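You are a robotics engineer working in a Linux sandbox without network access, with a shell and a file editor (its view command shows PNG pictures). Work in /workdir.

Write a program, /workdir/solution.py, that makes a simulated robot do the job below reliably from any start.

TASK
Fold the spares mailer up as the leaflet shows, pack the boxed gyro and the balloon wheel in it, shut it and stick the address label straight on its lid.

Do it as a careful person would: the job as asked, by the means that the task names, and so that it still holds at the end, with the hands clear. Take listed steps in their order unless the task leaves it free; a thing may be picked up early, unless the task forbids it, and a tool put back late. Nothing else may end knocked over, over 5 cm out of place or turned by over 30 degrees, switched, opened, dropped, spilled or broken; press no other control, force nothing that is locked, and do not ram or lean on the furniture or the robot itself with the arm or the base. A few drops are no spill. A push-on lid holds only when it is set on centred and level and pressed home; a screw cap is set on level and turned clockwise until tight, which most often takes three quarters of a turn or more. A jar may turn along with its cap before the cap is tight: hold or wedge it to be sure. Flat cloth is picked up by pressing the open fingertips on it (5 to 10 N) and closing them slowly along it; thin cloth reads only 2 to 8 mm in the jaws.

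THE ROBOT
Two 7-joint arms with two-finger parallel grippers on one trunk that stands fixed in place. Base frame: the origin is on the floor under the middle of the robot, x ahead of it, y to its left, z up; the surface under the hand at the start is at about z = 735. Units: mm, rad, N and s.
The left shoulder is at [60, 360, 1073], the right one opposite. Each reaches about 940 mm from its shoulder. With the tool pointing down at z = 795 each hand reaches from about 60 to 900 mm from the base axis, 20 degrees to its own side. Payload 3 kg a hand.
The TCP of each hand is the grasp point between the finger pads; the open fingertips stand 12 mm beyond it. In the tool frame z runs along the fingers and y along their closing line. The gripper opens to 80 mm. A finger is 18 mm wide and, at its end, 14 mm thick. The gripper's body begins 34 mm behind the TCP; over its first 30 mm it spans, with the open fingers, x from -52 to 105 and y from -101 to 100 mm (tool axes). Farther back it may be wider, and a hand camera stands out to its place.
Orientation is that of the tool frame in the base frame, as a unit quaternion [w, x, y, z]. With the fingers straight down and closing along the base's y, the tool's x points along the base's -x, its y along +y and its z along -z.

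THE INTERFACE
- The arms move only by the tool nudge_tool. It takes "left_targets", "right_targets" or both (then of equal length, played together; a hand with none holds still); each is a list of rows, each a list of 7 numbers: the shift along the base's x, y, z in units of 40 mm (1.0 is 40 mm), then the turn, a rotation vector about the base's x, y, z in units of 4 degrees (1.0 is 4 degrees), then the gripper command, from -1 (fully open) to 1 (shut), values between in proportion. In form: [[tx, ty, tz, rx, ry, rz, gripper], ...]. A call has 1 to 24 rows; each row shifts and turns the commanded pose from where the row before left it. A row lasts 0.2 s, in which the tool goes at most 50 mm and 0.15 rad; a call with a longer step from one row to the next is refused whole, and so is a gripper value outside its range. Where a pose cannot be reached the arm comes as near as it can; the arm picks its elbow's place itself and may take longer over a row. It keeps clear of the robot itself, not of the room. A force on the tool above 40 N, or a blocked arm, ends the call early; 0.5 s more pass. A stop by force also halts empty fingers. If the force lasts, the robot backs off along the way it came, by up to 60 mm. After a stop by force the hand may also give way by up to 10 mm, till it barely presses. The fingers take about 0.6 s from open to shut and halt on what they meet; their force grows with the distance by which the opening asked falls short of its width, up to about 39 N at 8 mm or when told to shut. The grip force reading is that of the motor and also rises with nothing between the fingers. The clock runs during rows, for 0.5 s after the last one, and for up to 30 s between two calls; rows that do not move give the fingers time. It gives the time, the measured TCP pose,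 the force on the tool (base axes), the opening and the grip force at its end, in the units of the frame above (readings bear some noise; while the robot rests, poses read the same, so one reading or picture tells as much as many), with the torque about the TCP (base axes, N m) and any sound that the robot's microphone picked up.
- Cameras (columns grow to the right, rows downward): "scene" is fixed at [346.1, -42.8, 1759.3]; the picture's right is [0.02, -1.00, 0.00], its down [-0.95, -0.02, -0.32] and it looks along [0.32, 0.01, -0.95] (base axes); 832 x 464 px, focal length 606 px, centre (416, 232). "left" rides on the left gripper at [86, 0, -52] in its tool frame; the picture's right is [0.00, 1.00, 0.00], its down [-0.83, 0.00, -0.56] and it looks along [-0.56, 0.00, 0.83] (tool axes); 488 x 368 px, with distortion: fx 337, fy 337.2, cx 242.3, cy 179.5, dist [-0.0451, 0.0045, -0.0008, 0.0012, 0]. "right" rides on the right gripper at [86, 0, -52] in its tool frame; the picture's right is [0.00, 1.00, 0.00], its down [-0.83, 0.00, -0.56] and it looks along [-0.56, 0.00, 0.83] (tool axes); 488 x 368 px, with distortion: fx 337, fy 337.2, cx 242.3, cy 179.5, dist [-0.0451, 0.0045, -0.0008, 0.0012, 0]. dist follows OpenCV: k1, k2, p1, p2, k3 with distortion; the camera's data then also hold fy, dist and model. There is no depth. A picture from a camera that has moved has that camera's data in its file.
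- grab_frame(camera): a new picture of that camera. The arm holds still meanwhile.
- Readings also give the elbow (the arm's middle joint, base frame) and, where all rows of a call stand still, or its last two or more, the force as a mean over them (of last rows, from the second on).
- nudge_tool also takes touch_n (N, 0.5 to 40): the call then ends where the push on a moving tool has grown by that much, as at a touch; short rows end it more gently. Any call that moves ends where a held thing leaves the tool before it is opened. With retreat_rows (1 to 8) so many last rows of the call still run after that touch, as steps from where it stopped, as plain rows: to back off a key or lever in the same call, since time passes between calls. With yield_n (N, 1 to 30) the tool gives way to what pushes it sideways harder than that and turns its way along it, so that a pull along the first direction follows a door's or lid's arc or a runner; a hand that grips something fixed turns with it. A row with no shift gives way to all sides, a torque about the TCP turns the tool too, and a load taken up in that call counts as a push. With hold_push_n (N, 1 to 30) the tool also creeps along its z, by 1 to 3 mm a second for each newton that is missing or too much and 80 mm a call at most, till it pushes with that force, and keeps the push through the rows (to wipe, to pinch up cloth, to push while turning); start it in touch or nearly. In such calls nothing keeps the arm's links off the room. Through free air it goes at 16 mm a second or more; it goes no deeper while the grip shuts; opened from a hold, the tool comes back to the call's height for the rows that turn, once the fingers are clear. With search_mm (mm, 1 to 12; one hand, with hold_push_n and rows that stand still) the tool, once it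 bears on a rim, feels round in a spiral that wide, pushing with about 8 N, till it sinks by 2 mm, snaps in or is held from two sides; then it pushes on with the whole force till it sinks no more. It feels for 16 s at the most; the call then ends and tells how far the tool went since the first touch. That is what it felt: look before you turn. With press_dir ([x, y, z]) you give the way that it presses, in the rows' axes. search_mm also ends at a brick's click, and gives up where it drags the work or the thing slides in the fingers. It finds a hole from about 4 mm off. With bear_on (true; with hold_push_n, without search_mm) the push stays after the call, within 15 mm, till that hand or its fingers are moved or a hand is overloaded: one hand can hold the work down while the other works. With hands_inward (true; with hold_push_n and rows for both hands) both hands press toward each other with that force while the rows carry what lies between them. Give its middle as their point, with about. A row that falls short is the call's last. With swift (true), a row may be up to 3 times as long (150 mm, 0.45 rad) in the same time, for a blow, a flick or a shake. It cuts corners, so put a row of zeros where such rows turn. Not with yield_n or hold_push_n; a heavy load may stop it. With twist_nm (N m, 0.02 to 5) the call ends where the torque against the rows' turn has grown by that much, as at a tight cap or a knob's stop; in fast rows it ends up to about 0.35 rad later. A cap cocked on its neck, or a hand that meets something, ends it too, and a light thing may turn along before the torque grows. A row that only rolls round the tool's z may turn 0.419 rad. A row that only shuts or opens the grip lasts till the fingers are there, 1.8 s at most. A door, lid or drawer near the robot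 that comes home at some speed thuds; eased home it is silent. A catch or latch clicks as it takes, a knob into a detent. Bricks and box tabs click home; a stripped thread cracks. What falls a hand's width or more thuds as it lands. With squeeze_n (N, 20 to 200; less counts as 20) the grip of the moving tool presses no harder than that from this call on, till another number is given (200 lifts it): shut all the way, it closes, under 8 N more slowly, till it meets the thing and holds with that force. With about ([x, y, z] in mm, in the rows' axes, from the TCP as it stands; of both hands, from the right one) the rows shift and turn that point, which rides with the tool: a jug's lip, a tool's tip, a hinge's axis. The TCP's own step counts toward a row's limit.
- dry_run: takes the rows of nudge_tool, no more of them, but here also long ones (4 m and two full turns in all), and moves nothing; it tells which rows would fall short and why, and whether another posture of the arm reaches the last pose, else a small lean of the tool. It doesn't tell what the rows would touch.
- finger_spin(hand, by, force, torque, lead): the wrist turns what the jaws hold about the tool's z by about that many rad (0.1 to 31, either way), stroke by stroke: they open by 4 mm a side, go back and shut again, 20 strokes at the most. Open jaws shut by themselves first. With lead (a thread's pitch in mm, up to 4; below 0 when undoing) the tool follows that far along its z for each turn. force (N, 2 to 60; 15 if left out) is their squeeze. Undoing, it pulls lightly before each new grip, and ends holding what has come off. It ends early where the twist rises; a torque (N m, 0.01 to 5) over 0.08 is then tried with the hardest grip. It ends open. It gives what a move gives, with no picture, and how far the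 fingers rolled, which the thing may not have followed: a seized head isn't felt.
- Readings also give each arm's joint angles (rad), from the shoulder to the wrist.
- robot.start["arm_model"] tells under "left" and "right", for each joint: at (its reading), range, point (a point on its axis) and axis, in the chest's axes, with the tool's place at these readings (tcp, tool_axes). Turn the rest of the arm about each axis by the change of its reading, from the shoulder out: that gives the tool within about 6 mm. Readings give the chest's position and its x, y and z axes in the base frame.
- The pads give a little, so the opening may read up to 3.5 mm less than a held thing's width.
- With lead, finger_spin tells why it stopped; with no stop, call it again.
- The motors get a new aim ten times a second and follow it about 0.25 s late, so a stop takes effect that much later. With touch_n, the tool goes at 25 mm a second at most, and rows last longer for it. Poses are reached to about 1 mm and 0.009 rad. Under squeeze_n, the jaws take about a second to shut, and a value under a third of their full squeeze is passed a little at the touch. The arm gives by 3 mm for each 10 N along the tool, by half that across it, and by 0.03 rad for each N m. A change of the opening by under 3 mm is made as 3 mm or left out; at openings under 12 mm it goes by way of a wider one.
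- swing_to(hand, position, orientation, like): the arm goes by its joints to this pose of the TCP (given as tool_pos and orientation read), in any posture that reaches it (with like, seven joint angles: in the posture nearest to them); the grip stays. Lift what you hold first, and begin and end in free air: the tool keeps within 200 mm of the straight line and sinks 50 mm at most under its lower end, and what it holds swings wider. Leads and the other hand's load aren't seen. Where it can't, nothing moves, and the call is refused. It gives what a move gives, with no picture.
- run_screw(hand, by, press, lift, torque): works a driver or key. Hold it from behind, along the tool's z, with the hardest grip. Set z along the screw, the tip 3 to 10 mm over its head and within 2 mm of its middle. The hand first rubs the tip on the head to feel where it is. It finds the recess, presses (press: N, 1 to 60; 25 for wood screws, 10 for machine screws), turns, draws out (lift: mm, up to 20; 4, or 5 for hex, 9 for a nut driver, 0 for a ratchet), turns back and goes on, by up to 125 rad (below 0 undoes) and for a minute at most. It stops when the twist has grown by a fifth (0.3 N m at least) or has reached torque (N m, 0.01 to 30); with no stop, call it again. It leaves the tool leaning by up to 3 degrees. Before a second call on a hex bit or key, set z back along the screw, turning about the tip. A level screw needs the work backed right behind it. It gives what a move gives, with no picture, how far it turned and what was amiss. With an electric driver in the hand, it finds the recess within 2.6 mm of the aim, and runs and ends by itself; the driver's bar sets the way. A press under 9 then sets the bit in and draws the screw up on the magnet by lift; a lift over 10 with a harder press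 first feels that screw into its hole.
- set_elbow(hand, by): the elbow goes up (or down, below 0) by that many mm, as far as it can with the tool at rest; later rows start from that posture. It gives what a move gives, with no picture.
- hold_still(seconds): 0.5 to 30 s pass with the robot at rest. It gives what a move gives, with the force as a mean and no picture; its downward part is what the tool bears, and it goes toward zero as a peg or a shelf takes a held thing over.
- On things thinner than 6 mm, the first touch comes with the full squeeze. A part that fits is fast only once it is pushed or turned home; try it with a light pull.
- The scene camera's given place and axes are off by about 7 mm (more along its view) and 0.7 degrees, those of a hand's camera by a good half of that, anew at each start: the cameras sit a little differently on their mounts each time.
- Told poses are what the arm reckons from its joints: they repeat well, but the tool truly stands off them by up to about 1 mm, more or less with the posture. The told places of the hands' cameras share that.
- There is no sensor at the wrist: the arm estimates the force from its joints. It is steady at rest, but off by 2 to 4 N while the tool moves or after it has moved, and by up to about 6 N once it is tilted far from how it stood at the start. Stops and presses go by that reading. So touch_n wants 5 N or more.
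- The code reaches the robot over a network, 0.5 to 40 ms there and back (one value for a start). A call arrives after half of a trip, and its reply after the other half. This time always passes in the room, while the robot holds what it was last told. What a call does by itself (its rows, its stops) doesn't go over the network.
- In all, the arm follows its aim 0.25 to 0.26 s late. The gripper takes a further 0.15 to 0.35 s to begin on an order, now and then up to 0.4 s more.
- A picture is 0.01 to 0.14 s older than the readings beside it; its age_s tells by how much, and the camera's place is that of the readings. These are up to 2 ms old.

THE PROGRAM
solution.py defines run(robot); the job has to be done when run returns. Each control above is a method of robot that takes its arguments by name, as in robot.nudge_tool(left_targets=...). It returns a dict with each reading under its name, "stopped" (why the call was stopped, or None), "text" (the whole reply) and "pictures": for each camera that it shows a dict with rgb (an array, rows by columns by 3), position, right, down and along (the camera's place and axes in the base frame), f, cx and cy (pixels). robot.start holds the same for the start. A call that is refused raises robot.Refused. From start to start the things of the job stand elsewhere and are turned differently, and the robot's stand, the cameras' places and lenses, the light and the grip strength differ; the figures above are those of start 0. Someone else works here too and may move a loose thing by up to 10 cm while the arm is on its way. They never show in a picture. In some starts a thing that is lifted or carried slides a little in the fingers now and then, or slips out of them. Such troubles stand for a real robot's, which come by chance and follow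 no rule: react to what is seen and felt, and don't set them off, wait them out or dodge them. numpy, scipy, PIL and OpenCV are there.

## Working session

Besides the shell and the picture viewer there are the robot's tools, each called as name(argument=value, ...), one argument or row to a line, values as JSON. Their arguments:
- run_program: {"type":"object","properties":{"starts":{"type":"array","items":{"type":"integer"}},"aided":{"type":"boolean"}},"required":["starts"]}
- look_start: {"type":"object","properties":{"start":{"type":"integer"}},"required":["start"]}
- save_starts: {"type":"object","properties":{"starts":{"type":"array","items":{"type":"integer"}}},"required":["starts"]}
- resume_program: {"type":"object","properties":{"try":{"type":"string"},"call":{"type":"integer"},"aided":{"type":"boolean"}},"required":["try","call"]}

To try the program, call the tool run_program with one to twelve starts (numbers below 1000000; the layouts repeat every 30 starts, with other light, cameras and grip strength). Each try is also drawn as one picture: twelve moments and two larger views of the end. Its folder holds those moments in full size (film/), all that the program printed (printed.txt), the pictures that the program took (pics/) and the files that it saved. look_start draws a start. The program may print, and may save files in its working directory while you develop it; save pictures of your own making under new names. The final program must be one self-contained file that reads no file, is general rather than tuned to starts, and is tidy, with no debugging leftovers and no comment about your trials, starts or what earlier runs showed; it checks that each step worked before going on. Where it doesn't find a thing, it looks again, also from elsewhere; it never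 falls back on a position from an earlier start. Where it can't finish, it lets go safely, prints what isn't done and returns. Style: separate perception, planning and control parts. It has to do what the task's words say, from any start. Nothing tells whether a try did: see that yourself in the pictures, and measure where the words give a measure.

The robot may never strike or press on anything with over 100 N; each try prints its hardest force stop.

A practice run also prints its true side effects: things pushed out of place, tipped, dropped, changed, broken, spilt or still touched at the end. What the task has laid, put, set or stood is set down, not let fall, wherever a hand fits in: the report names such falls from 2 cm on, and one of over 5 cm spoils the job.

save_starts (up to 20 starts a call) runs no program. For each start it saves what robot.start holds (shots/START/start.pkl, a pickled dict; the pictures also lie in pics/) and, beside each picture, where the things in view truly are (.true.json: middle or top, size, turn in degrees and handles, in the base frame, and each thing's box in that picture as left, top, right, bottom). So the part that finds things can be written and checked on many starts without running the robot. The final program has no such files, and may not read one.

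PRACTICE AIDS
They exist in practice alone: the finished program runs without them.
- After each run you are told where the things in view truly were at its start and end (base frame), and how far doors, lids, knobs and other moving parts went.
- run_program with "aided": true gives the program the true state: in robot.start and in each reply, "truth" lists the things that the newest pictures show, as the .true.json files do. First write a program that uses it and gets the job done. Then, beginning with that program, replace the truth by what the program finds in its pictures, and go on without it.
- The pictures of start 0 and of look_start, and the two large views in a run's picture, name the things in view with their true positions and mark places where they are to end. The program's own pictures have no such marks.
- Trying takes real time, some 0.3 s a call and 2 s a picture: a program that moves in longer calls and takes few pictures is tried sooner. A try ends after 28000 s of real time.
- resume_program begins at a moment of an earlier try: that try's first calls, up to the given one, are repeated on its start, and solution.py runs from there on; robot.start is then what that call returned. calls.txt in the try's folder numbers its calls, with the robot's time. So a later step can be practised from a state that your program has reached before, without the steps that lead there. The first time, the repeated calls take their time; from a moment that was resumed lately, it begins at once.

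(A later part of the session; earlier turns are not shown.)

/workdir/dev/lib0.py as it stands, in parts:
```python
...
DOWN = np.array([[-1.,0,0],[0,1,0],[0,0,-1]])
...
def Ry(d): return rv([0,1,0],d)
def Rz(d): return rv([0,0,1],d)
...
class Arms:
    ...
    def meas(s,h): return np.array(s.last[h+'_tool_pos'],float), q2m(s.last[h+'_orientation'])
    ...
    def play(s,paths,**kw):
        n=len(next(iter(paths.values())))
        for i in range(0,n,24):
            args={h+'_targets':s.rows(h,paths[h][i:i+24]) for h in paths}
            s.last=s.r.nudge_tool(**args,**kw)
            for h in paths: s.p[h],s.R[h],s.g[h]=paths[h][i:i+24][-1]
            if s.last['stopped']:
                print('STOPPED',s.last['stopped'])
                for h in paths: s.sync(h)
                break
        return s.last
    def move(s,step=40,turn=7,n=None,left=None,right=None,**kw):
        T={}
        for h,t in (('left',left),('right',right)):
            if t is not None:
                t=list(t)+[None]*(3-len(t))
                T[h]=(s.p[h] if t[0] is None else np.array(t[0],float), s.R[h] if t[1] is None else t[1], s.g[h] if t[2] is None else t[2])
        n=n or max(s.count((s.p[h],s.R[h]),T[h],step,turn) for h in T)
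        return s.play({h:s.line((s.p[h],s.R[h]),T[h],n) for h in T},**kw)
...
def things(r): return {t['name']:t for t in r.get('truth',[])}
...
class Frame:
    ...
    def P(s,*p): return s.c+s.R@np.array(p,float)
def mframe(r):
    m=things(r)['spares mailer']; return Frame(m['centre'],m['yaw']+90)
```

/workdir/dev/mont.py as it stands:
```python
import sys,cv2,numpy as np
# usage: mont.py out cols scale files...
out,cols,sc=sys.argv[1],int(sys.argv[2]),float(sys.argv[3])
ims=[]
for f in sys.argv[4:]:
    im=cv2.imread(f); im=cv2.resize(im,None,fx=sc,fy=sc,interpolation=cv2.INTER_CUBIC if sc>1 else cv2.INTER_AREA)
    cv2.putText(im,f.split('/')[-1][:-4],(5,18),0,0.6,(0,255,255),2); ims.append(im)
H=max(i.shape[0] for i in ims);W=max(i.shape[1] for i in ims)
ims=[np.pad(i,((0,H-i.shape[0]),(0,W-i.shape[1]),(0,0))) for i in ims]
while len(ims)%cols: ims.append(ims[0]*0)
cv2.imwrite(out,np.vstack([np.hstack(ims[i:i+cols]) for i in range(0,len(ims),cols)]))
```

run_program(
  starts=[4],
  aided=true,
)

```text
start 4: the program ran to its end; ended at 31 s after 19 calls; force stops 2, the hardest at 40 N; side effects: pc box is still touched; picture: runs/015_start4/film.png
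truly, at the start (base frame, mm): spares mailer middle [572.0, -120.0, 748.0], turned -90.0 degrees; boxed gyro middle [691.0, 137.0, 755.0], turned -103.0 degrees; spares mailer inside top [576.0, -120.0, 750.0], turned -90.0 degrees; balloon wheel middle [607.0, 246.0, 755.0], turned -101.0 degrees; address label middle [658.0, -465.0, 822.0], turned -90.0 degrees; spares mailer right front ear middle [488.0, -240.0, 748.0], turned to -0.0 degrees (shut 90.0, open 0.0); spares mailer right wall top middle [572.0, -280.0, 748.0], turned to -0.0 degrees (shut 90.0, open 0.0); spares mailer right inner wall middle [572.0, -312.0, 748.0], turned to -0.0 degrees (shut 90.0, open 0.0); spares mailer right outer wall middle [572.0, -248.0, 748.0], turned to 0.0 degrees (shut 90.0, open 0.0); spares mailer front wall middle [487.0, -120.0, 748.0], turned to 0.0 degrees (shut 90.0, open 0.0); spares mailer right back ear middle [656.0, -240.0, 748.0], turned to 0.0 degrees (shut 90.0, open 0.0); spares mailer left inner wall middle [572.0, 72.0, 748.0], turned to -0.0 degrees (shut 90.0, open 0.0); spares mailer back wall middle [658.0, -120.0, 748.0], turned to -0.0 degrees (shut 90.0, open 0.0); black project board middle [655.0, -120.0, 741.0], turned -90.0 degrees; label feeder middle [696.0, -465.0, 784.0], turned -90.0 degrees; spares mailer left wall top middle [572.0, 40.0, 748.0], turned to -0.0 degrees (shut 90.0, open 0.0)
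truly, at the end (base frame, mm): spares mailer middle [581.0, -121.0, 748.0], turned -89.0 degrees; boxed gyro middle [691.0, 137.0, 755.0], turned -103.0 degrees; spares mailer inside top [585.0, -121.0, 750.0], turned -89.0 degrees; balloon wheel middle [607.0, 246.0, 755.0], turned -101.0 degrees; address label middle [658.0, -465.0, 822.0], turned -90.0 degrees; spares mailer left back ear middle [663.0, 1.0, 749.0], turned to 0.1 degrees (shut 90.0, open 0.0); spares mailer left outer wall middle [578.0, 7.0, 749.0], turned to 0.1 degrees (shut 90.0, open 0.0); black project board middle [655.0, -120.0, 741.0], turned -90.0 degrees; spares mailer left wall top middle [578.0, 39.0, 749.0], turned to -0.0 degrees (shut 90.0, open 0.0); spares mailer back wall middle [666.0, -119.0, 748.0], turned to 0.0 degrees (shut 90.0, open 0.0); spares mailer front wall middle [496.0, -122.0, 749.0], turned to 0.0 degrees (shut 90.0, open 0.0); spares mailer right front ear middle [499.0, -242.0, 749.0], turned to 0.0 degrees (shut 90.0, open 0.0); spares mailer left inner wall middle [577.0, 71.0, 749.0], turned to -0.0 degrees (shut 90.0, open 0.0); spares mailer left front ear middle [494.0, -3.0, 749.0], turned to 0.0 degrees (shut 90.0, open 0.0); spares mailer left lid wing middle [749.0, -9.0, 748.0], turned to 0.0 degrees (shut 90.0, open 0.0); spares mailer lid middle [750.0, -117.0, 748.0], turned to 0.0 degrees (shut 90.0, open 0.0)
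truly, parts that move: spares mailer right front ear turns from 90 (shut) to 0 (open) degrees: -0 at the start, -0 to -0 on the way, 0 at the end; spares mailer right wall top turns from 90 (shut) to 0 (open) degrees: -0 at the start, -0 to -0 on the way, -0 at the end; spares mailer right inner wall turns from 90 (shut) to 0 (open) degrees: -0 at the start, -0 to -0 on the way, -0 at the end; spares mailer right outer wall turns from 90 (shut) to 0 (open) degrees: 0 at the start, 0 to 0 on the way, 0 at the end; spares mailer front wall turns from 90 (shut) to 0 (open) degrees: 0 at the start, 0 to 0.5 on the way, 0 at the end; spares mailer right back ear turns from 90 (shut) to 0 (open) degrees: 0 at the start, 0 to 0 on the way, 0 at the end; spares mailer left inner wall turns from 90 (shut) to 0 (open) degrees: -0 at the start, -0 to -0 on the way, -0 at the end; spares mailer back wall turns from 90 (shut) to 0 (open) degrees: -0 at the start, -0 to 0.1 on the way, 0 at the end
push 52.5 [-125.5  -60.1   11. ] [-4.6, -2.6, 2.1] [-0.0, 0.0, 0.0] [574.0, -121.0, 748.0] 0
STOPPED stopped in row 6 (left hand): the force on the tool passed its limit at 40 N (the readings are from after the stop); the commanded pose is now the measured one
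30 [-124.1  -59.9   20.6] [0.6, 0.8, 0.5] [0.5, 0.0, 0.0] [574.0, -121.0, 748.0] 0
push 50.5 [-121.4  -60.5   10.9] [-0.8, -0.3, 1.4] [-0.0, 0.0, 0.0] [577.0, -121.0, 748.0] 0
30 [-114.2  -60.2   35.6] [0.4, 0.1, -0.8] [0.0, 0.0, 0.0] [578.0, -121.0, 748.0] 0
STOPPED stopped in row 4 (right hand): the force on the tool passed its limit at 40 N (the readings are from after the stop); the commanded pose is now the measured one
push 48.5 [-119.6  -59.6   10.7] [-0.4, 1.6, 1.4] [-0.0, 0.0, 0.0] [580.0, -121.0, 748.0] 0
30 [-112.9  -60.3   35. ] [0.6, 1.1, -2.5] [0.0, 0.0, 0.0] [581.0, -121.0, 748.0] 0
```

```bash
cd /workdir; cat dev/lib0.py > solution.py; cat >> solution.py <<'E'
def run(robot):
    A=Arms(robot); M=mframe(robot.start)
    RL=M.R@Rz(-179)@DOWN
    RR=M.R@Ry(-45)@DOWN
    A.move(left=(M.P(45,0,150),M.R@Rz(-90)@DOWN,0),right=(M.P(-200,-100,150),RR,0))
    A.move(left=(M.P(45,0,20),RL),right=(M.P(-200,-50,20),))
    A.move(left=(M.P(45,0,12),),step=2)
    robot.grab_frame(camera='scene')
    def st(tag):
        T=things(A.last); a=[T.get('spares mailer '+n,{}).get('now') for n in ('front wall','right front ear','left front ear')]
        print(tag,A.meas('right')[0]-M.c,A.last['right_wrist_force'],a,T['spares mailer']['centre'],T['spares mailer']['yaw'],T['spares mailer']['tilt'],A.last['left_wrist_force']); return a[0]
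    st('pressed')
    A.move(left=(M.P(10,0,12),),step=4); st('dragged')
    M=mframe(A.last)
    A.move(left=(M.P(45,0,20),));A.move(left=(M.P(45,85,20),));A.move(left=(M.P(45,85,10),),step=2)
    def tip(u,z):
        # upper corner of the fingertip at (u,z)
        return M.P(u,-50,z)-RR@np.array([-9,0,12.])
    A.move(right=(tip(-135,-12),),step=20);A.move(right=(tip(-106,-12),),step=6); st('under')
    def push(a,r=45):
        c,s=math.cos(math.radians(a)),math.sin(math.radians(a))
        return tip(-56.5-r*c-1.5*s,r*s-1.5*c)
    last=0
    for top in (45,70,90,110,130,150):
        A.play({'right':[(push(a),RR,0) for a in range(last,top+1,5)]}); st(top)
        last=max(0,top-70)
        A.play({'right':[(push(a),RR,0) for a in range(top,last-1,-10)]}); st('free')
    robot.grab_frame(camera='scene')
    A.last=robot.hold_still(seconds=5); st('5s')
E
```

```text
(no output)
```

run_program(
  starts=[4],
  aided=true,
)

```text
start 4: the program ran to its end; ended at 57 s after 24 calls; force stops 2, the hardest at 40 N; side effects: pc box is still touched; picture: runs/016_start4/film.png
truly, at the start (base frame, mm): spares mailer middle [572.0, -120.0, 748.0], turned -90.0 degrees; boxed gyro middle [691.0, 137.0, 755.0], turned -103.0 degrees; spares mailer inside top [576.0, -120.0, 750.0], turned -90.0 degrees; balloon wheel middle [607.0, 246.0, 755.0], turned -101.0 degrees; address label middle [658.0, -465.0, 822.0], turned -90.0 degrees; spares mailer right front ear middle [488.0, -240.0, 748.0], turned to -0.0 degrees (shut 90.0, open 0.0); spares mailer right wall top middle [572.0, -280.0, 748.0], turned to -0.0 degrees (shut 90.0, open 0.0); spares mailer right inner wall middle [572.0, -312.0, 748.0], turned to -0.0 degrees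 (shut 90.0, open 0.0); spares mailer right outer wall middle [572.0, -248.0, 748.0], turned to 0.0 degrees (shut 90.0, open 0.0); spares mailer front wall middle [487.0, -120.0, 748.0], turned to 0.0 degrees (shut 90.0, open 0.0); spares mailer right back ear middle [656.0, -240.0, 748.0], turned to 0.0 degrees (shut 90.0, open 0.0); spares mailer left inner wall middle [572.0, 72.0, 748.0], turned to -0.0 degrees (shut 90.0, open 0.0); spares mailer back wall middle [658.0, -120.0, 748.0], turned to -0.0 degrees (shut 90.0, open 0.0); black project board middle [655.0, -120.0, 741.0], turned -90.0 degrees; label feeder middle [696.0, -465.0, 784.0], turned -90.0 degrees; spares mailer left wall top middle [572.0, 40.0, 748.0], turned to -0.0 degrees (shut 90.0, open 0.0)
truly, at the end (base frame, mm): spares mailer middle [576.0, -123.0, 748.0], turned -83.0 degrees; boxed gyro middle [691.0, 137.0, 755.0], turned -103.0 degrees; spares mailer inside top [580.0, -123.0, 750.0], turned -83.0 degrees; balloon wheel middle [607.0, 246.0, 755.0], turned -101.0 degrees; address label middle [658.0, -465.0, 822.0], turned -90.0 degrees; spares mailer front wall middle [492.0, -134.0, 749.0], turned to 0.2 degrees (shut 90.0, open 0.0); spares mailer left back ear middle [644.0, 6.0, 749.0], turned to 1.3 degrees (shut 90.0, open 0.0); spares mailer left outer wall middle [560.0, 3.0, 749.0], turned to 0.3 degrees (shut 90.0, open 0.0); spares mailer left wall top middle [556.0, 35.0, 749.0], turned to -0.0 degrees (shut 90.0, open 0.0); spares mailer back wall middle [661.0, -112.0, 748.0], turned to 0.0 degrees (shut 90.0, open 0.0); spares mailer right front ear middle [508.0, -253.0, 749.0], turned to -0.0 degrees (shut 90.0, open 0.0); black project board middle [655.0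, -120.0, 741.0], turned -90.0 degrees; spares mailer left inner wall middle [552.0, 67.0, 749.0], turned to -0.0 degrees (shut 90.0, open 0.0); spares mailer left front ear middle [477.0, -15.0, 749.0], turned to 0.0 degrees (shut 90.0, open 0.0); spares mailer left lid wing middle [731.0, 6.0, 749.0], turned to 1.3 degrees (shut 90.0, open 0.0); spares mailer right outer wall middle [593.0, -250.0, 748.0], turned to -0.0 degrees (shut 90.0, open 0.0)
truly, parts that move: spares mailer right front ear turns from 90 (shut) to 0 (open) degrees: -0 at the start, -0 to -0 on the way, -0 at the end; spares mailer right wall top turns from 90 (shut) to 0 (open) degrees: -0 at the start, -0 to -0 on the way, 0 at the end; spares mailer right inner wall turns from 90 (shut) to 0 (open) degrees: -0 at the start, -0 to -0 on the way, -0 at the end; spares mailer right outer wall turns from 90 (shut) to 0 (open) degrees: 0 at the start, 0 to 0 on the way, -0 at the end; spares mailer front wall turns from 90 (shut) to 0 (open) degrees: 0 at the start, 0 to 11.8 on the way, 0.2 at the end; spares mailer right back ear turns from 90 (shut) to 0 (open) degrees: 0 at the start, 0 to 0 on the way, 0 at the end; spares mailer left inner wall turns from 90 (shut) to 0 (open) degrees: -0 at the start, -0 to -0 on the way, -0 at the end; spares mailer back wall turns from 90 (shut) to 0 (open) degrees: -0 at the start, -0 to 11 on the way, 0 at the end
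pressed [-201.   -50.5   19.7] [2.0, -0.2, -0.5] [-0.0, 0.0, None] [572.0, -120.0, 748.0] -90.0 0 [-2.4, 2.7, 3.5]
dragged [-200.9  -50.5   19.7] [2.1, -0.2, -0.3] [0.0, 0.0, 0.0] [559.0, -121.0, 748.0] -90.0 0 [1.6, 1.5, 5.4]
STOPPED stopped in row 5 (right hand): the force on the tool passed its limit at 40 N (the readings are from after the stop); the commanded pose is now the measured one
under [-130.3  -49.5   -7.2] [-14.0, 5.2, 7.4] [0.0, 0.0, 0.0] [560.0, -122.0, 748.0] -90.0 0 [-0.7, 0.4, 0.8]
STOPPED stopped in row 2 (right hand): the force on the tool passed its limit at 40 N (the readings are from after the stop); the commanded pose is now the measured one
45 [-129.9  -49.1   -7.3] [2.7, 0.6, 1.6] [0.0, 0.0, 0.0] [560.0, -122.0, 748.0] -90.0 0 [-1.1, 0.3, 0.3]
free [-116.4  -50.5    4.8] [1.7, 2.9, -0.2] [2.2, 0.0, 0.0] [568.0, -122.0, 749.0] -86.0 1 [0.1, 1.3, 0.5]
70 [-89.7 -51.5  44.7] [-5.0, -4.4, -3.0] [11.8, 0.0, 0.0] [582.0, -122.0, 763.0] -81.0 11 [6.3, 3.6, 8.3]
free [-117.3  -50.     2.5] [-1.4, 3.1, 5.6] [0.3, -0.0, 0.0] [575.0, -123.0, 748.0] -82.0 0 [-0.1, 1.5, 0.2]
90 [-72.6 -50.1  46.9] [0.2, -0.1, 0.6] [0.3, -0.0, 0.0] [576.0, -123.0, 748.0] -82.0 0 [0.0, 1.5, 0.2]
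free [-114.1  -50.9   15.8] [2.2, 2.6, 0.9] [0.3, -0.0, 0.0] [576.0, -123.0, 748.0] -82.0 0 [0.0, 1.6, 0.2]
110 [-57.2 -50.3  44.5] [1.0, 2.7, -0.3] [0.3, -0.0, 0.0] [576.0, -123.0, 748.0] -82.0 0 [-0.1, 1.5, 0.1]
free [-106.4  -50.5   30. ] [2.0, 0.4, 0.1] [0.3, -0.0, 0.0] [576.0, -123.0, 748.0] -82.0 0 [-0.1, 1.4, 0.2]
130 [-43.7 -50.9  37.4] [-0.6, 1.9, 1.6] [0.3, -0.0, 0.0] [576.0, -123.0, 748.0] -83.0 0 [-0.1, 1.4, 0.0]
free [-95.3 -50.9  39.8] [1.3, 2.4, 0.0] [0.2, -0.0, 0.0] [576.0, -123.0, 748.0] -83.0 0 [-0.2, 1.4, 0.0]
150 [-32.8 -50.2  25.5] [0.6, 1.3, -0.8] [0.2, -0.0, 0.0] [576.0, -123.0, 748.0] -83.0 0 [-0.2, 1.3, 0.0]
free [-80.7 -50.2  45.8] [3.0, 3.0, 0.1] [0.2, -0.0, 0.0] [576.0, -123.0, 748.0] -83.0 0 [0.0, 1.5, 0.1]
5s [-80.6 -50.1  45.7] [2.9, 3.0, 0.0] [0.2, -0.0, 0.0] [576.0, -123.0, 748.0] -83.0 0 [-0.1, 1.3, 0.0]
```

```bash
cd /workdir; sed -i "s/                print('STOPPED',s.last\['stopped'\])/                print('STOPPED',s.last['stopped'][:90])\n                if 'touch_n' not in kw: s.report('stop'); raise RuntimeError('stop')/" dev/lib0.py; cat dev/lib0.py > solution.py; cat >> solution.py <<'E'
def run(robot):
    A=Arms(robot); M=mframe(robot.start)
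    RL=M.R@Rz(-90)@DOWN; RR=M.R@Rz(90)@DOWN
    A.move(left=(M.P(75,190,150),RL,0),right=(M.P(75,-190,150),RR,0))
    A.move(left=(M.P(75,190,20),),right=(M.P(75,-190,20),))
    A.move(left=(M.P(72,190,11.7),),right=(M.P(72,-190,11.7),),step=3)
    A.move(left=(M.P(28,190,11.7),),right=(M.P(28,-190,11.7),),step=4)
    A.move(left=(M.P(35,190,100),),right=(M.P(35,-190,100),))
    M=mframe(A.last)
    def st(tag):
        T=things(A.last); a=[T.get('spares mailer '+n,{}).get('now') for n in ('front wall','back wall')]
        print(tag,A.meas('right')[0]-M.c,A.last['right_wrist_force'],a,T['spares mailer']['centre'],T['spares mailer']['yaw'],T['spares mailer']['tilt'],A.last['left_wrist_force']); return a[0]
    st('pushed')
    RL=M.R@Rz(-179)@DOWN
    RR=M.R@Ry(-45)@DOWN
    A.move(left=(M.P(30,85,60),RL),right=(M.P(-180,-100,100),RR))
    A.move(left=(M.P(30,85,20),RL),right=(M.P(-180,-50,20),))
    A.move(left=(M.P(30,85,10),),step=2)
    robot.grab_frame(camera='scene')
    def tip(u,z):
        return M.P(u,-50,z)-RR@np.array([-9,0,12.])
    A.move(right=(tip(-135,-12),),step=20);A.move(right=(tip(-106,-12),),step=6); st('under')
    def push(a,r=48):
        c,s=math.cos(math.radians(a)),math.sin(math.radians(a))
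        return tip(-56.5-r*c-1.5*s,r*s-1.5*c)
    last=-10
    for top in (20,40,70,90,110,130,150):
        A.play({'right':[(push(a),RR,0) for a in range(last,top+1,5)]}); st(top)
        last=max(-10,top-70)
        A.play({'right':[(push(a),RR,0) for a in range(top,last-1,-10)]}); st('free')
    robot.grab_frame(camera='scene')
    A.last=robot.hold_still(seconds=5); st('5s')
E
```

```text
(no output)
```

run_program(
  starts=[4],
  aided=true,
)

```text
start 4: the program crashed; ended at 5 s after 2 calls; force stops 1, the hardest at 40 N; side effects: none; picture: runs/017_start4/film.png
truly, at the start (base frame, mm): spares mailer middle [572.0, -120.0, 748.0], turned -90.0 degrees; boxed gyro middle [691.0, 137.0, 755.0], turned -103.0 degrees; spares mailer inside top [576.0, -120.0, 750.0], turned -90.0 degrees; balloon wheel middle [607.0, 246.0, 755.0], turned -101.0 degrees; address label middle [658.0, -465.0, 822.0], turned -90.0 degrees; spares mailer right front ear middle [488.0, -240.0, 748.0], turned to -0.0 degrees (shut 90.0, open 0.0); spares mailer right wall top middle [572.0, -280.0, 748.0], turned to -0.0 degrees (shut 90.0, open 0.0); spares mailer right inner wall middle [572.0, -312.0, 748.0], turned to -0.0 degrees (shut 90.0, open 0.0); spares mailer right outer wall middle [572.0, -248.0, 748.0], turned to 0.0 degrees (shut 90.0, open 0.0); spares mailer front wall middle [487.0, -120.0, 748.0], turned to 0.0 degrees (shut 90.0, open 0.0); spares mailer right back ear middle [656.0, -240.0, 748.0], turned to 0.0 degrees (shut 90.0, open 0.0); spares mailer left inner wall middle [572.0, 72.0, 748.0], turned to -0.0 degrees (shut 90.0, open 0.0); spares mailer back wall middle [658.0, -120.0, 748.0], turned to -0.0 degrees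 (shut 90.0, open 0.0); black project board middle [655.0, -120.0, 741.0], turned -90.0 degrees; label feeder middle [696.0, -465.0, 784.0], turned -90.0 degrees; spares mailer left wall top middle [572.0, 40.0, 748.0], turned to -0.0 degrees (shut 90.0, open 0.0)
truly, at the end (base frame, mm): spares mailer middle [572.0, -120.0, 748.0], turned -90.0 degrees; boxed gyro middle [691.0, 137.0, 755.0], turned -103.0 degrees; spares mailer inside top [576.0, -120.0, 750.0], turned -90.0 degrees; balloon wheel middle [607.0, 246.0, 755.0], turned -101.0 degrees; address label middle [658.0, -465.0, 822.0], turned -90.0 degrees; spares mailer right back ear middle [656.0, -240.0, 748.0], turned to 0.0 degrees (shut 90.0, open 0.0); spares mailer left back ear middle [656.0, 0.0, 748.0], turned to 0.0 degrees (shut 90.0, open 0.0); spares mailer left inner wall middle [572.0, 72.0, 748.0], turned to -0.0 degrees (shut 90.0, open 0.0); spares mailer right inner wall middle [572.0, -312.0, 748.0], turned to -0.0 degrees (shut 90.0, open 0.0); spares mailer left wall top middle [572.0, 40.0, 748.0], turned to -0.0 degrees (shut 90.0, open 0.0); spares mailer right wall top middle [572.0, -280.0, 748.0], turned to -0.0 degrees (shut 90.0, open 0.0); spares mailer left outer wall middle [572.0, 8.0, 748.0], turned to 0.0 degrees (shut 90.0, open 0.0); spares mailer right outer wall middle [572.0, -248.0, 748.0], turned to 0.0 degrees (shut 90.0, open 0.0); spares mailer right lid wing middle [742.0, -228.0, 748.0], turned to 0.0 degrees (shut 90.0, open 0.0); spares mailer left lid wing middle [742.0, -12.0, 748.0], turned to 0.0 degrees (shut 90.0, open 0.0); label feeder middle [696.0, -465.0, 784.0], turned -90.0 degrees
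truly, parts that move: spares mailer right front ear turns from 90 (shut) to 0 (open) degrees: -0 at the start, -0 to -0 on the way, -0 at the end; spares mailer right wall top turns from 90 (shut) to 0 (open) degrees: -0 at the start, -0 to -0 on the way, -0 at the end; spares mailer right inner wall turns from 90 (shut) to 0 (open) degrees: -0 at the start, -0 to -0 on the way, -0 at the end; spares mailer right outer wall turns from 90 (shut) to 0 (open) degrees: 0 at the start, 0 to 0 on the way, 0 at the end; spares mailer front wall turns from 90 (shut) to 0 (open) degrees: 0 at the start, 0 to 0 on the way, 0 at the end; spares mailer right back ear turns from 90 (shut) to 0 (open) degrees: 0 at the start, 0 to 0 on the way, 0 at the end; spares mailer left inner wall turns from 90 (shut) to 0 (open) degrees: -0 at the start, -0 to -0 on the way, -0 at the end; spares mailer back wall turns from 90 (shut) to 0 (open) degrees: -0 at the start, -0 to -0 on the way, -0 at the end
STOPPED stopped in row 4 (right hand): the force on the tool passed its limit at 40 N (the reading
stop left p [646.4  70.2 770. ] err [-0.6  0.2  1.5] aerr 0.1 F [0.0, 0.9, -0.6] w 0.0 q [0.283, 0.777, 0.185, 1.761, -0.223, 0.627, -0.974]
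stop right p [ 647.3 -308.2  771.4] err [0.3 1.8 2.9] aerr 0.6 F [0.8, 1.7, -0.2] w 9.9 q [0.033, 0.627, 0.051, 2.032, -0.07, 0.496, -1.431]
Traceback (most recent call last):
  File "solution.py", line 72, in run
    A.move(left=(M.P(75,190,20),),right=(M.P(75,-190,20),))
    ~~~~~~^^^^^^^^^^^^^^^^^^^^^^^^^^^^^^^^^^^^^^^^^^^^^^^^^
  File "solution.py", line 52, in move
    return s.play({h:s.line((s.p[h],s.R[h]),T[h],n) for h in T},**kw)
           ~~~~~~^^^^^^^^^^^^^^^^^^^^^^^^^^^^^^^^^^^^^^^^^^^^^^^^^^^^
  File "solution.py", line 41, in play
    if 'touch_n' not in kw: s.report('stop'); raise RuntimeError('stop')
                                              ^^^^^^^^^^^^^^^^^^^^^^^^^^
RuntimeError: stop
```

```bash
cd /workdir; python3 - <<'E'
s=open('solution.py').read()
s=s.replace("RL=M.R@Rz(-90)@DOWN; RR=M.R@Rz(90)@DOWN","RL=M.R@Rz(90)@DOWN; RR=M.R@Rz(-90)@DOWN")
s=s.replace("    RL=M.R@Rz(-179)@DOWN\n","    A.move(left=(None,M.R@Rz(-45)@DOWN),right=(None,M.R@DOWN))\n    RL=M.R@Rz(-179)@DOWN\n")
open('solution.py','w').write(s)
E
```

```text
(no output)
```

run_program(
  starts=[4],
  aided=true,
)

```text
start 4: the program ran to its end; ended at 71 s after 28 calls; force stops 0; side effects: pc box is still touched; picture: runs/018_start4/film.png
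truly, at the start (base frame, mm): spares mailer middle [572.0, -120.0, 748.0], turned -90.0 degrees; boxed gyro middle [691.0, 137.0, 755.0], turned -103.0 degrees; spares mailer inside top [576.0, -120.0, 750.0], turned -90.0 degrees; balloon wheel middle [607.0, 246.0, 755.0], turned -101.0 degrees; address label middle [658.0, -465.0, 822.0], turned -90.0 degrees; spares mailer right front ear middle [488.0, -240.0, 748.0], turned to -0.0 degrees (shut 90.0, open 0.0); spares mailer right wall top middle [572.0, -280.0, 748.0], turned to -0.0 degrees (shut 90.0, open 0.0); spares mailer right inner wall middle [572.0, -312.0, 748.0], turned to -0.0 degrees (shut 90.0, open 0.0); spares mailer right outer wall middle [572.0, -248.0, 748.0], turned to 0.0 degrees (shut 90.0, open 0.0); spares mailer front wall middle [487.0, -120.0, 748.0], turned to 0.0 degrees (shut 90.0, open 0.0); spares mailer right back ear middle [656.0, -240.0, 748.0], turned to 0.0 degrees (shut 90.0, open 0.0); spares mailer left inner wall middle [572.0, 72.0, 748.0], turned to -0.0 degrees (shut 90.0, open 0.0); spares mailer back wall middle [658.0, -120.0, 748.0], turned to -0.0 degrees (shut 90.0, open 0.0); black project board middle [655.0, -120.0, 741.0], turned -90.0 degrees; label feeder middle [696.0, -465.0, 784.0], turned -90.0 degrees; spares mailer left wall top middle [572.0, 40.0, 748.0], turned to -0.0 degrees (shut 90.0, open 0.0)
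truly, at the end (base frame, mm): spares mailer middle [570.0, -121.0, 748.0], turned -70.0 degrees; boxed gyro middle [691.0, 137.0, 755.0], turned -103.0 degrees; spares mailer inside top [574.0, -120.0, 750.0], turned -70.0 degrees; balloon wheel middle [607.0, 246.0, 755.0], turned -101.0 degrees; address label middle [658.0, -465.0, 822.0], turned -90.0 degrees; spares mailer front wall middle [495.0, -149.0, 765.0], turned to 34.3 degrees (shut 90.0, open 0.0); spares mailer left outer wall middle [527.0, -1.0, 749.0], turned to 0.8 degrees (shut 90.0, open 0.0); spares mailer left back ear middle [608.0, 20.0, 749.0], turned to 1.4 degrees (shut 90.0, open 0.0); spares mailer left wall top middle [515.0, 29.0, 749.0], turned to -0.0 degrees (shut 90.0, open 0.0); spares mailer back wall middle [651.0, -92.0, 748.0], turned to 0.0 degrees (shut 90.0, open 0.0); spares mailer left front ear middle [455.0, -36.0, 764.0], turned to 0.8 degrees (shut 90.0, open 0.0); spares mailer left inner wall middle [505.0, 59.0, 750.0], turned to 0.0 degrees (shut 90.0, open 0.0); spares mailer right front ear middle [537.0, -261.0, 764.0], turned to 0.0 degrees (shut 90.0, open 0.0); black project board middle [655.0, -120.0, 741.0], turned -90.0 degrees; spares mailer left lid wing middle [693.0, 39.0, 749.0], turned to 1.4 degrees (shut 90.0, open 0.0); spares mailer lid middle [729.0, -63.0, 748.0], turned to -0.0 degrees (shut 90.0, open 0.0)
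truly, parts that move: spares mailer right front ear turns from 90 (shut) to 0 (open) degrees: -0 at the start, -0 to -0 on the way, 0 at the end; spares mailer right wall top turns from 90 (shut) to 0 (open) degrees: -0 at the start, -0 to -0 on the way, -0 at the end; spares mailer right inner wall turns from 90 (shut) to 0 (open) degrees: -0 at the start, -0 to -0 on the way, 0 at the end; spares mailer right outer wall turns from 90 (shut) to 0 (open) degrees: 0 at the start, 0 to 0 on the way, 0 at the end; spares mailer front wall turns from 90 (shut) to 0 (open) degrees: 0 at the start, 0 to 70.1 on the way, 34.3 at the end; spares mailer right back ear turns from 90 (shut) to 0 (open) degrees: 0 at the start, 0 to 0 on the way, 0 at the end; spares mailer left inner wall turns from 90 (shut) to 0 (open) degrees: -0 at the start, -0 to -0 on the way, 0 at the end; spares mailer back wall turns from 90 (shut) to 0 (open) degrees: -0 at the start, -0 to 3.8 on the way, 0 at the end
pushed [  72.8 -189.6  100.1] [-0.1, 0.3, 0.2] [None, None] [534.0, -120.0, 748.0] -90.0 0 [-1.7, 1.2, -1.5]
under [-108.4  -54.8   -9.9] [-4.4, 0.0, -0.4] [1.4, 0.0] [541.0, -121.0, 749.0] -87.0 0 [0.8, 1.3, 7.3]
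20 [-104.2  -54.2   16.4] [-0.4, -0.3, -3.1] [10.4, 2.3] [543.0, -121.0, 758.0] -86.0 5 [0.2, 3.5, 11.7]
free [-105.6  -55.2   -7.8] [-0.5, 0.2, 0.4] [3.4, 0.0] [543.0, -121.0, 748.0] -86.0 0 [2.2, 1.6, 6.8]
40 [-97.4 -55.5  32.2] [-4.7, -1.4, -2.3] [16.4, 3.8] [547.0, -122.0, 763.0] -84.0 7 [2.6, 2.1, 14.0]
free [-105.9  -54.    -7.4] [-0.2, 2.8, -0.2] [3.5, 0.0] [543.0, -122.0, 748.0] -86.0 0 [2.1, 1.5, 7.5]
70 [-77.2 -55.9  47.1] [-3.6, -2.8, -3.2] [50.9, 2.3] [550.0, -122.0, 755.0] -83.0 3 [5.1, 1.2, 10.3]
free [-106.6  -54.1    0.5] [0.4, 3.1, 0.1] [22.6, 0.0] [546.0, -122.0, 748.0] -84.0 0 [1.7, 2.6, 9.0]
90 [-60.9 -56.3  50.3] [-3.3, -2.7, 0.0] [70.1, 0.0] [555.0, -122.0, 750.0] -79.0 1 [4.1, 2.5, 8.6]
free [-103.6  -53.7   17. ] [2.2, 3.0, 0.8] [33.2, 0.0] [553.0, -122.0, 748.0] -80.0 0 [2.2, 2.9, 8.8]
110 [-43.8 -55.2  48.4] [-2.0, -2.8, 0.0] [67.6, 0.0] [571.0, -121.0, 748.0] -70.0 0 [2.0, 2.3, 8.5]
free [-96.2 -54.7  31.7] [2.2, 2.8, -0.2] [34.3, 0.0] [570.0, -121.0, 748.0] -70.0 0 [1.2, 2.7, 8.7]
130 [-28.9 -54.2  39.4] [1.8, 1.5, -0.5] [34.3, 0.0] [570.0, -121.0, 748.0] -70.0 0 [1.0, 2.6, 9.0]
free [-83.3 -54.4  42.8] [3.6, 2.3, 0.3] [34.3, 0.0] [570.0, -121.0, 748.0] -70.0 0 [1.1, 2.6, 8.6]
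150 [-17.3 -54.2  27. ] [1.0, 1.4, -0.4] [34.3, 0.0] [570.0, -121.0, 748.0] -70.0 0 [0.5, 2.5, 9.3]
free [-67.9 -54.6  49.2] [3.1, 2.0, -1.0] [34.3, 0.0] [570.0, -121.0, 748.0] -70.0 0 [1.1, 2.6, 8.3]
5s [-67.8 -54.6  49.3] [3.1, 2.1, -1.1] [34.3, 0.0] [570.0, -121.0, 748.0] -70.0 0 [0.5, 2.3, 8.9]
```

```bash
cd /workdir; cat runs/018_start4/calls.txt | head -12; cat dev/lib0.py > solution.py; cat >> solution.py <<'E'
def run(robot):
    A=Arms(robot); M=mframe(robot.start)
    def st(tag):
        T=things(A.last); a=[T.get('spares mailer '+n,{}).get('now') for n in ('front wall','back wall')]
        print(tag,A.meas('right')[0]-M.c,A.last['right_wrist_force'],a,T['spares mailer']['centre'],T['spares mailer']['yaw'],T['spares mailer']['tilt'],A.last['left_wrist_force']); return a[0]
    RL=M.R@Rz(-179)@DOWN
    RR=M.R@Ry(-45)@DOWN
    A.move(left=(None,M.R@Rz(-45)@DOWN,80),right=(None,M.R@DOWN))
    A.move(left=(M.P(0,25,60),RL),right=(M.P(-180,-100,100),RR))
    A.move(left=(M.P(15,0,20),RL),right=(M.P(-180,-20,20),))
    A.move(left=(M.P(15,0,6),),step=1.5)
    robot.grab_frame(camera='scene')
    def tip(u,z,a=0):
        return M.P(u,-20,z)-RR@np.array([-9 if a<135 else 9,0,12.])
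    A.move(right=(tip(-135,-16),),step=20);A.move(right=(tip(-108,-14),),step=6); st('under')
    def push(a,r=48):
        c,s=math.cos(math.radians(a)),math.sin(math.radians(a))
        return tip(-56.5-r*c-1.5*s,r*s-1.5*c,a)
    last=-10
    for top,dwell in ((90,0),(90,8),(110,0),(130,0),(150,0),(170,0)):
        A.play({'right':[(push(a),RR,0) for a in range(last,top+1,10)]}); st(top)
        if dwell: A.last=robot.hold_still(seconds=dwell); st('dwell')
        last=max(-10,top-100)
        A.play({'right':[(push(a),RR,0) for a in range(top,last-1,-20)]}); st('free')
    robot.grab_frame(camera='scene')
E
```

```text
1 3.3 s nudge_tool
2 4.6 s nudge_tool
3 5.7 s nudge_tool
4 8.4 s nudge_tool
5 9.7 s nudge_tool
6 14.2 s nudge_tool
7 20.9 s nudge_tool
8 22.2 s nudge_tool
9 23.7 s nudge_tool
10 23.7 s grab_frame
11 24.8 s nudge_tool
12 26.4 s nudge_tool
```

resume_program(
  try="runs/018_start4",
  call=5,
  aided=true,
)

```text
start 4: the program crashed; ended at 32 s after 9 calls; force stops 1, the hardest at 40 N; side effects: pc box is still touched; picture: runs/019_start4/film.png
truly, at the start (base frame, mm): spares mailer middle [572.0, -120.0, 748.0], turned -90.0 degrees; boxed gyro middle [691.0, 137.0, 755.0], turned -103.0 degrees; spares mailer inside top [576.0, -120.0, 750.0], turned -90.0 degrees; balloon wheel middle [607.0, 246.0, 755.0], turned -101.0 degrees; address label middle [658.0, -465.0, 822.0], turned -90.0 degrees; spares mailer right front ear middle [488.0, -240.0, 748.0], turned to -0.0 degrees (shut 90.0, open 0.0); spares mailer right wall top middle [572.0, -280.0, 748.0], turned to -0.0 degrees (shut 90.0, open 0.0); spares mailer right inner wall middle [572.0, -312.0, 748.0], turned to -0.0 degrees (shut 90.0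, open 0.0); spares mailer right outer wall middle [572.0, -248.0, 748.0], turned to 0.0 degrees (shut 90.0, open 0.0); spares mailer front wall middle [487.0, -120.0, 748.0], turned to 0.0 degrees (shut 90.0, open 0.0); spares mailer right back ear middle [656.0, -240.0, 748.0], turned to 0.0 degrees (shut 90.0, open 0.0); spares mailer left inner wall middle [572.0, 72.0, 748.0], turned to -0.0 degrees (shut 90.0, open 0.0); spares mailer back wall middle [658.0, -120.0, 748.0], turned to -0.0 degrees (shut 90.0, open 0.0); black project board middle [655.0, -120.0, 741.0], turned -90.0 degrees; label feeder middle [696.0, -465.0, 784.0], turned -90.0 degrees; spares mailer left wall top middle [572.0, 40.0, 748.0], turned to -0.0 degrees (shut 90.0, open 0.0)
truly, at the end (base frame, mm): spares mailer middle [539.0, -121.0, 748.0], turned -90.0 degrees; boxed gyro middle [691.0, 137.0, 755.0], turned -103.0 degrees; spares mailer inside top [543.0, -121.0, 750.0], turned -90.0 degrees; balloon wheel middle [607.0, 246.0, 755.0], turned -101.0 degrees; address label middle [658.0, -465.0, 822.0], turned -90.0 degrees; spares mailer front wall middle [463.0, -122.0, 770.0], turned to 47.8 degrees (shut 90.0, open 0.0); spares mailer back wall middle [624.0, -120.0, 748.0], turned to 0.0 degrees (shut 90.0, open 0.0); black project board middle [655.0, -120.0, 741.0], turned -90.0 degrees; spares mailer right front ear middle [464.0, -242.0, 769.0], turned to 0.0 degrees (shut 90.0, open 0.0); spares mailer left outer wall middle [538.0, 6.0, 749.0], turned to 0.0 degrees (shut 90.0, open 0.0); spares mailer right outer wall middle [540.0, -249.0, 749.0], turned to 0.1 degrees (shut 90.0, open 0.0); spares mailer left back ear middle [622.0, -1.0, 749.0], turned to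 0.1 degrees (shut 90.0, open 0.0); spares mailer right back ear middle [624.0, -240.0, 749.0], turned to 0.0 degrees (shut 90.0, open 0.0); spares mailer left front ear middle [462.0, -2.0, 769.0], turned to 0.0 degrees (shut 90.0, open 0.0); spares mailer lid middle [708.0, -120.0, 748.0], turned to -0.0 degrees (shut 90.0, open 0.0); spares mailer left wall top middle [537.0, 39.0, 749.0], turned to -0.0 degrees (shut 90.0, open 0.0)
truly, parts that move: spares mailer right front ear turns from 90 (shut) to 0 (open) degrees: -0 at the start, -0 to -0 on the way, 0 at the end; spares mailer right wall top turns from 90 (shut) to 0 (open) degrees: -0 at the start, -0 to -0 on the way, -0 at the end; spares mailer right inner wall turns from 90 (shut) to 0 (open) degrees: -0 at the start, -0 to -0 on the way, 0 at the end; spares mailer right outer wall turns from 90 (shut) to 0 (open) degrees: 0 at the start, 0 to 0.1 on the way, 0.1 at the end; spares mailer front wall turns from 90 (shut) to 0 (open) degrees: 0 at the start, 0 to 98.1 on the way, 47.8 at the end; spares mailer right back ear turns from 90 (shut) to 0 (open) degrees: 0 at the start, 0 to 0 on the way, 0 at the end; spares mailer left inner wall turns from 90 (shut) to 0 (open) degrees: -0 at the start, -0 to -0 on the way, 0 at the end; spares mailer back wall turns from 90 (shut) to 0 (open) degrees: -0 at the start, -0 to 0.1 on the way, 0 at the end
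under [-111.7  -23.6  -12.4] [-4.4, 1.9, -0.9] [2.5, 0.0] [537.0, -121.0, 748.0] -90.0 0 [0.1, 0.7, 13.4]
90 [-60.8 -23.9  50.8] [-3.7, 1.1, 0.6] [98.1, 0.1] [539.0, -121.0, 748.0] -90.0 0 [2.1, -0.1, 12.7]
STOPPED stopped in row 6 (right hand): the force on the tool passed its limit at 40 N (the reading
stop left p [ 552.6 -120.   762.5] err [3.6 0.  8. ] aerr 0.5 F [-1.6, 0.6, 0.0] w 79.8 q [0.337, 0.96, 0.511, 1.569, -0.614, 0.777, -2.004]
stop right p [ 428.3 -144.8  740.7] err [12.7 -4.8 -0.1] aerr 1.9 F [0.2, 3.2, 1.1] w 0.0 q [2.19, 1.379, -0.916, 2.438, 2.616, 0.349, -0.836]
Traceback (most recent call last):
  File "solution.py", line 91, in run
    A.play({'right':[(push(a),RR,0) for a in range(top,last-1,-20)]}); st('free')
    ~~~~~~^^^^^^^^^^^^^^^^^^^^^^^^^^^^^^^^^^^^^^^^^^^^^^^^^^^^^^^^^^^
  File "solution.py", line 41, in play
    if 'touch_n' not in kw: s.report('stop'); raise RuntimeError('stop')
                                              ^^^^^^^^^^^^^^^^^^^^^^^^^^
RuntimeError: stop
```

```bash
cd /workdir; cat runs/019_start4/calls.txt | tail -12; ls runs/019_start4/film; python3 dev/mont.py tmp/a.png 1 1.2 $(ls runs/019_start4/film/*.png | tail -1)
```

```text
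3 5.7 s nudge_tool
4 8.4 s nudge_tool
5 9.7 s nudge_tool
6 14.2 s nudge_tool
7 20.9 s nudge_tool
8 22.1 s nudge_tool
9 24.7 s nudge_tool
10 24.7 s grab_frame
11 25.8 s nudge_tool
12 27.3 s nudge_tool
13 30.1 s nudge_tool
14 32.1 s nudge_tool
00_0s.png
01_6s.png
02_6s.png
03_14s.png
04_14s.png
05_21s.png
06_21s.png
07_25s.png
08_25s.png
09_30s.png
10_30s.png
11_32s.png
```

View /workdir/tmp/a.png

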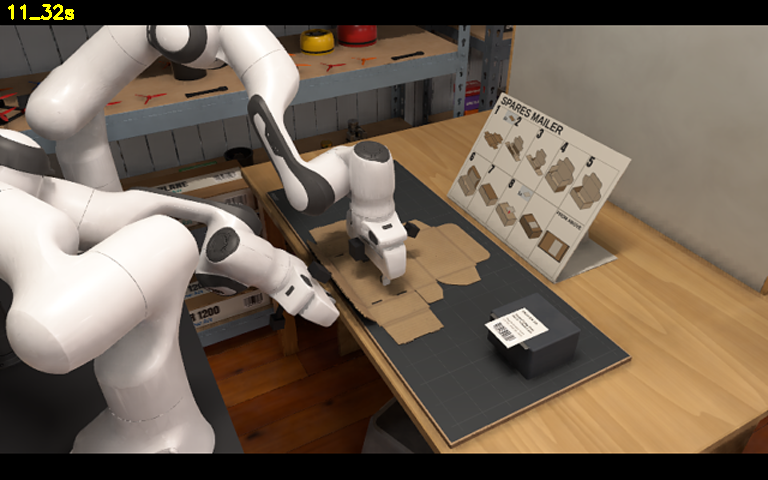

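```bash
cd /workdir; cat dev/lib0.py > solution.py; cat >> solution.py <<'E'
def run(robot):
    A=Arms(robot); M=mframe(robot.start)
    def st(tag):
        T=things(A.last); a=[T.get('spares mailer '+n,{}).get('now') for n in ('front wall','right front ear')]
        print(tag,A.meas('right')[0]-M.c,A.last['right_wrist_force'],a,T['spares mailer']['centre'],T['spares mailer']['yaw'],T['spares mailer']['tilt'],A.last['left_wrist_force'],A.last.get('sound')); return a[0]
    RR=M.R@Ry(-45)@DOWN
    A.g['right']=0; A.g['left']=80
    A.move(left=(A.p['left']+[0,0,12],),step=5)
    A.move(left=(M.P(35,0,25),),step=10); A.move(left=(M.P(35,0,7),),step=2)
    def tip(u,z,a=0):
        return M.P(u,-20,z)-RR@np.array([-9 if a<135 else 9,0,12.])
    def push(a,r=46):
        c,s=math.cos(math.radians(a)),math.sin(math.radians(a))
        return tip(-56.5-r*c-1.5*s,r*s-1.5*c,a)
    last=90
    for top,dwell in ((90,8),(110,0),(130,0),(150,0),(170,0)):
        A.play({'right':[(push(a),RR,0) for a in range(last,top+1,10)]}); st(top)
        if dwell: A.last=robot.hold_still(seconds=dwell); st('dwell')
        last=max(30,top-100)
        A.play({'right':[(push(a),RR,0) for a in range(top,last-1,-20)]}); st('free')
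    robot.grab_frame(camera='scene')
E
```

```text
(no output)
```

resume_program(
  try="runs/019_start4",
  call=13,
  aided=true,
)

```text
start 4: the program crashed; ended at 52 s after 9 calls; force stops 1, the hardest at 56 N; side effects: pc box is still touched; picture: runs/020_start4/film.png
truly, at the start (base frame, mm): spares mailer middle [572.0, -120.0, 748.0], turned -90.0 degrees; boxed gyro middle [691.0, 137.0, 755.0], turned -103.0 degrees; spares mailer inside top [576.0, -120.0, 750.0], turned -90.0 degrees; balloon wheel middle [607.0, 246.0, 755.0], turned -101.0 degrees; address label middle [658.0, -465.0, 822.0], turned -90.0 degrees; spares mailer right front ear middle [488.0, -240.0, 748.0], turned to -0.0 degrees (shut 90.0, open 0.0); spares mailer right wall top middle [572.0, -280.0, 748.0], turned to -0.0 degrees (shut 90.0, open 0.0); spares mailer right inner wall middle [572.0, -312.0, 748.0], turned to -0.0 degrees (shut 90.0, open 0.0); spares mailer right outer wall middle [572.0, -248.0, 748.0], turned to 0.0 degrees (shut 90.0, open 0.0); spares mailer front wall middle [487.0, -120.0, 748.0], turned to 0.0 degrees (shut 90.0, open 0.0); spares mailer right back ear middle [656.0, -240.0, 748.0], turned to 0.0 degrees (shut 90.0, open 0.0); spares mailer left inner wall middle [572.0, 72.0, 748.0], turned to -0.0 degrees (shut 90.0, open 0.0); spares mailer back wall middle [658.0, -120.0, 748.0], turned to -0.0 degrees (shut 90.0, open 0.0); black project board middle [655.0, -120.0, 741.0], turned -90.0 degrees; label feeder middle [696.0, -465.0, 784.0], turned -90.0 degrees; spares mailer left wall top middle [572.0, 40.0, 748.0], turned to -0.0 degrees (shut 90.0, open 0.0)
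truly, at the end (base frame, mm): spares mailer middle [587.0, -123.0, 748.0], turned -88.0 degrees; boxed gyro middle [691.0, 137.0, 755.0], turned -103.0 degrees; balloon wheel middle [607.0, 246.0, 755.0], turned -101.0 degrees; address label middle [658.0, -465.0, 822.0], turned -90.0 degrees; spares mailer front wall middle [512.0, -126.0, 770.0], turned to 47.7 degrees (shut 90.0, open 0.0); black project board middle [655.0, -120.0, 741.0], turned -90.0 degrees; spares mailer back wall middle [673.0, -121.0, 748.0], turned to 0.0 degrees (shut 90.0, open 0.0); spares mailer right front ear middle [516.0, -245.0, 769.0], turned to 0.0 degrees (shut 90.0, open 0.0); spares mailer left outer wall middle [584.0, 4.0, 749.0], turned to 0.1 degrees (shut 90.0, open 0.0); spares mailer right outer wall middle [591.0, -251.0, 749.0], turned to 0.1 degrees (shut 90.0, open 0.0); spares mailer left front ear middle [509.0, -6.0, 769.0], turned to 0.0 degrees (shut 90.0, open 0.0); spares mailer left back ear middle [668.0, -1.0, 749.0], turned to 0.1 degrees (shut 90.0, open 0.0); spares mailer right back ear middle [675.0, -240.0, 749.0], turned to 0.1 degrees (shut 90.0, open 0.0); spares mailer left wall top middle [583.0, 37.0, 749.0], turned to -0.0 degrees (shut 90.0, open 0.0); spares mailer right wall top middle [592.0, -283.0, 749.0], turned to -0.0 degrees (shut 90.0, open 0.0); spares mailer lid middle [757.0, -118.0, 748.0], turned to -0.0 degrees (shut 90.0, open 0.0)
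truly, parts that move: spares mailer right front ear turns from 90 (shut) to 0 (open) degrees: -0 at the start, -0 to -0 on the way, 0 at the end; spares mailer right wall top turns from 90 (shut) to 0 (open) degrees: -0 at the start, -0 to -0 on the way, -0 at the end; spares mailer right inner wall turns from 90 (shut) to 0 (open) degrees: -0 at the start, -0 to -0 on the way, 0 at the end; spares mailer right outer wall turns from 90 (shut) to 0 (open) degrees: 0 at the start, 0 to 0.1 on the way, 0.1 at the end; spares mailer front wall turns from 90 (shut) to 0 (open) degrees: 0 at the start, 0 to 98.1 on the way, 47.7 at the end; spares mailer right back ear turns from 90 (shut) to 0 (open) degrees: 0 at the start, 0 to 0.1 on the way, 0.1 at the end; spares mailer left inner wall turns from 90 (shut) to 0 (open) degrees: -0 at the start, -0 to -0 on the way, 0 at the end; spares mailer back wall turns from 90 (shut) to 0 (open) degrees: -0 at the start, -0 to 0.1 on the way, 0 at the end
90 [-72.  -20.1  47.7] [1.1, -0.3, -2.2] [48.2, 0.0] [581.0, -124.0, 748.0] -88.0 0 [-7.7, 8.4, 27.0] None
dwell [-72.  -20.1  47.6] [1.3, -0.2, -1.8] [48.2, 0.0] [581.0, -124.0, 748.0] -88.0 0 [-7.5, 7.9, 27.9] None
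free [-111.5  -20.    23.4] [1.0, 3.4, 1.0] [48.2, 0.0] [581.0, -124.0, 748.0] -88.0 0 [-6.7, 7.5, 26.9] None
110 [-59.7 -20.2  50.9] [-11.6, -2.1, 14.6] [55.3, 0.0] [581.0, -124.0, 748.0] -88.0 0 [-5.0, 6.3, 26.9] None
free [-111.7  -20.    23.4] [0.5, 2.2, 1.1] [48.2, 0.0] [582.0, -124.0, 748.0] -88.0 0 [-5.1, 6.7, 26.5] None
STOPPED stopped in row 11 (right hand): the force on the tool passed its limit at 56 N (the readin
stop left p [ 574.2 -122.4  762.8] err [ 0.2 -1.4  7.3] aerr 0.3 F [1.2, 1.1, 1.2] w 80.1 q [0.346, 1.002, 0.508, 1.478, -0.606, 0.817, -2.039]
stop right p [ 485.7 -141.   801.8] err [-10.4   0.   15. ] aerr 0.8 F [3.1, 3.1, 1.2] w 0.3 q [2.108, 1.342, -1.068, 2.419, 2.463, 0.37, -0.84]
Traceback (most recent call last):
  File "solution.py", line 84, in run
    A.play({'right':[(push(a),RR,0) for a in range(last,top+1,10)]}); st(top)
    ~~~~~~^^^^^^^^^^^^^^^^^^^^^^^^^^^^^^^^^^^^^^^^^^^^^^^^^^^^^^^^^^
  File "solution.py", line 41, in play
    if 'touch_n' not in kw: s.report('stop'); raise RuntimeError('stop')
                                              ^^^^^^^^^^^^^^^^^^^^^^^^^^
RuntimeError: stop
```

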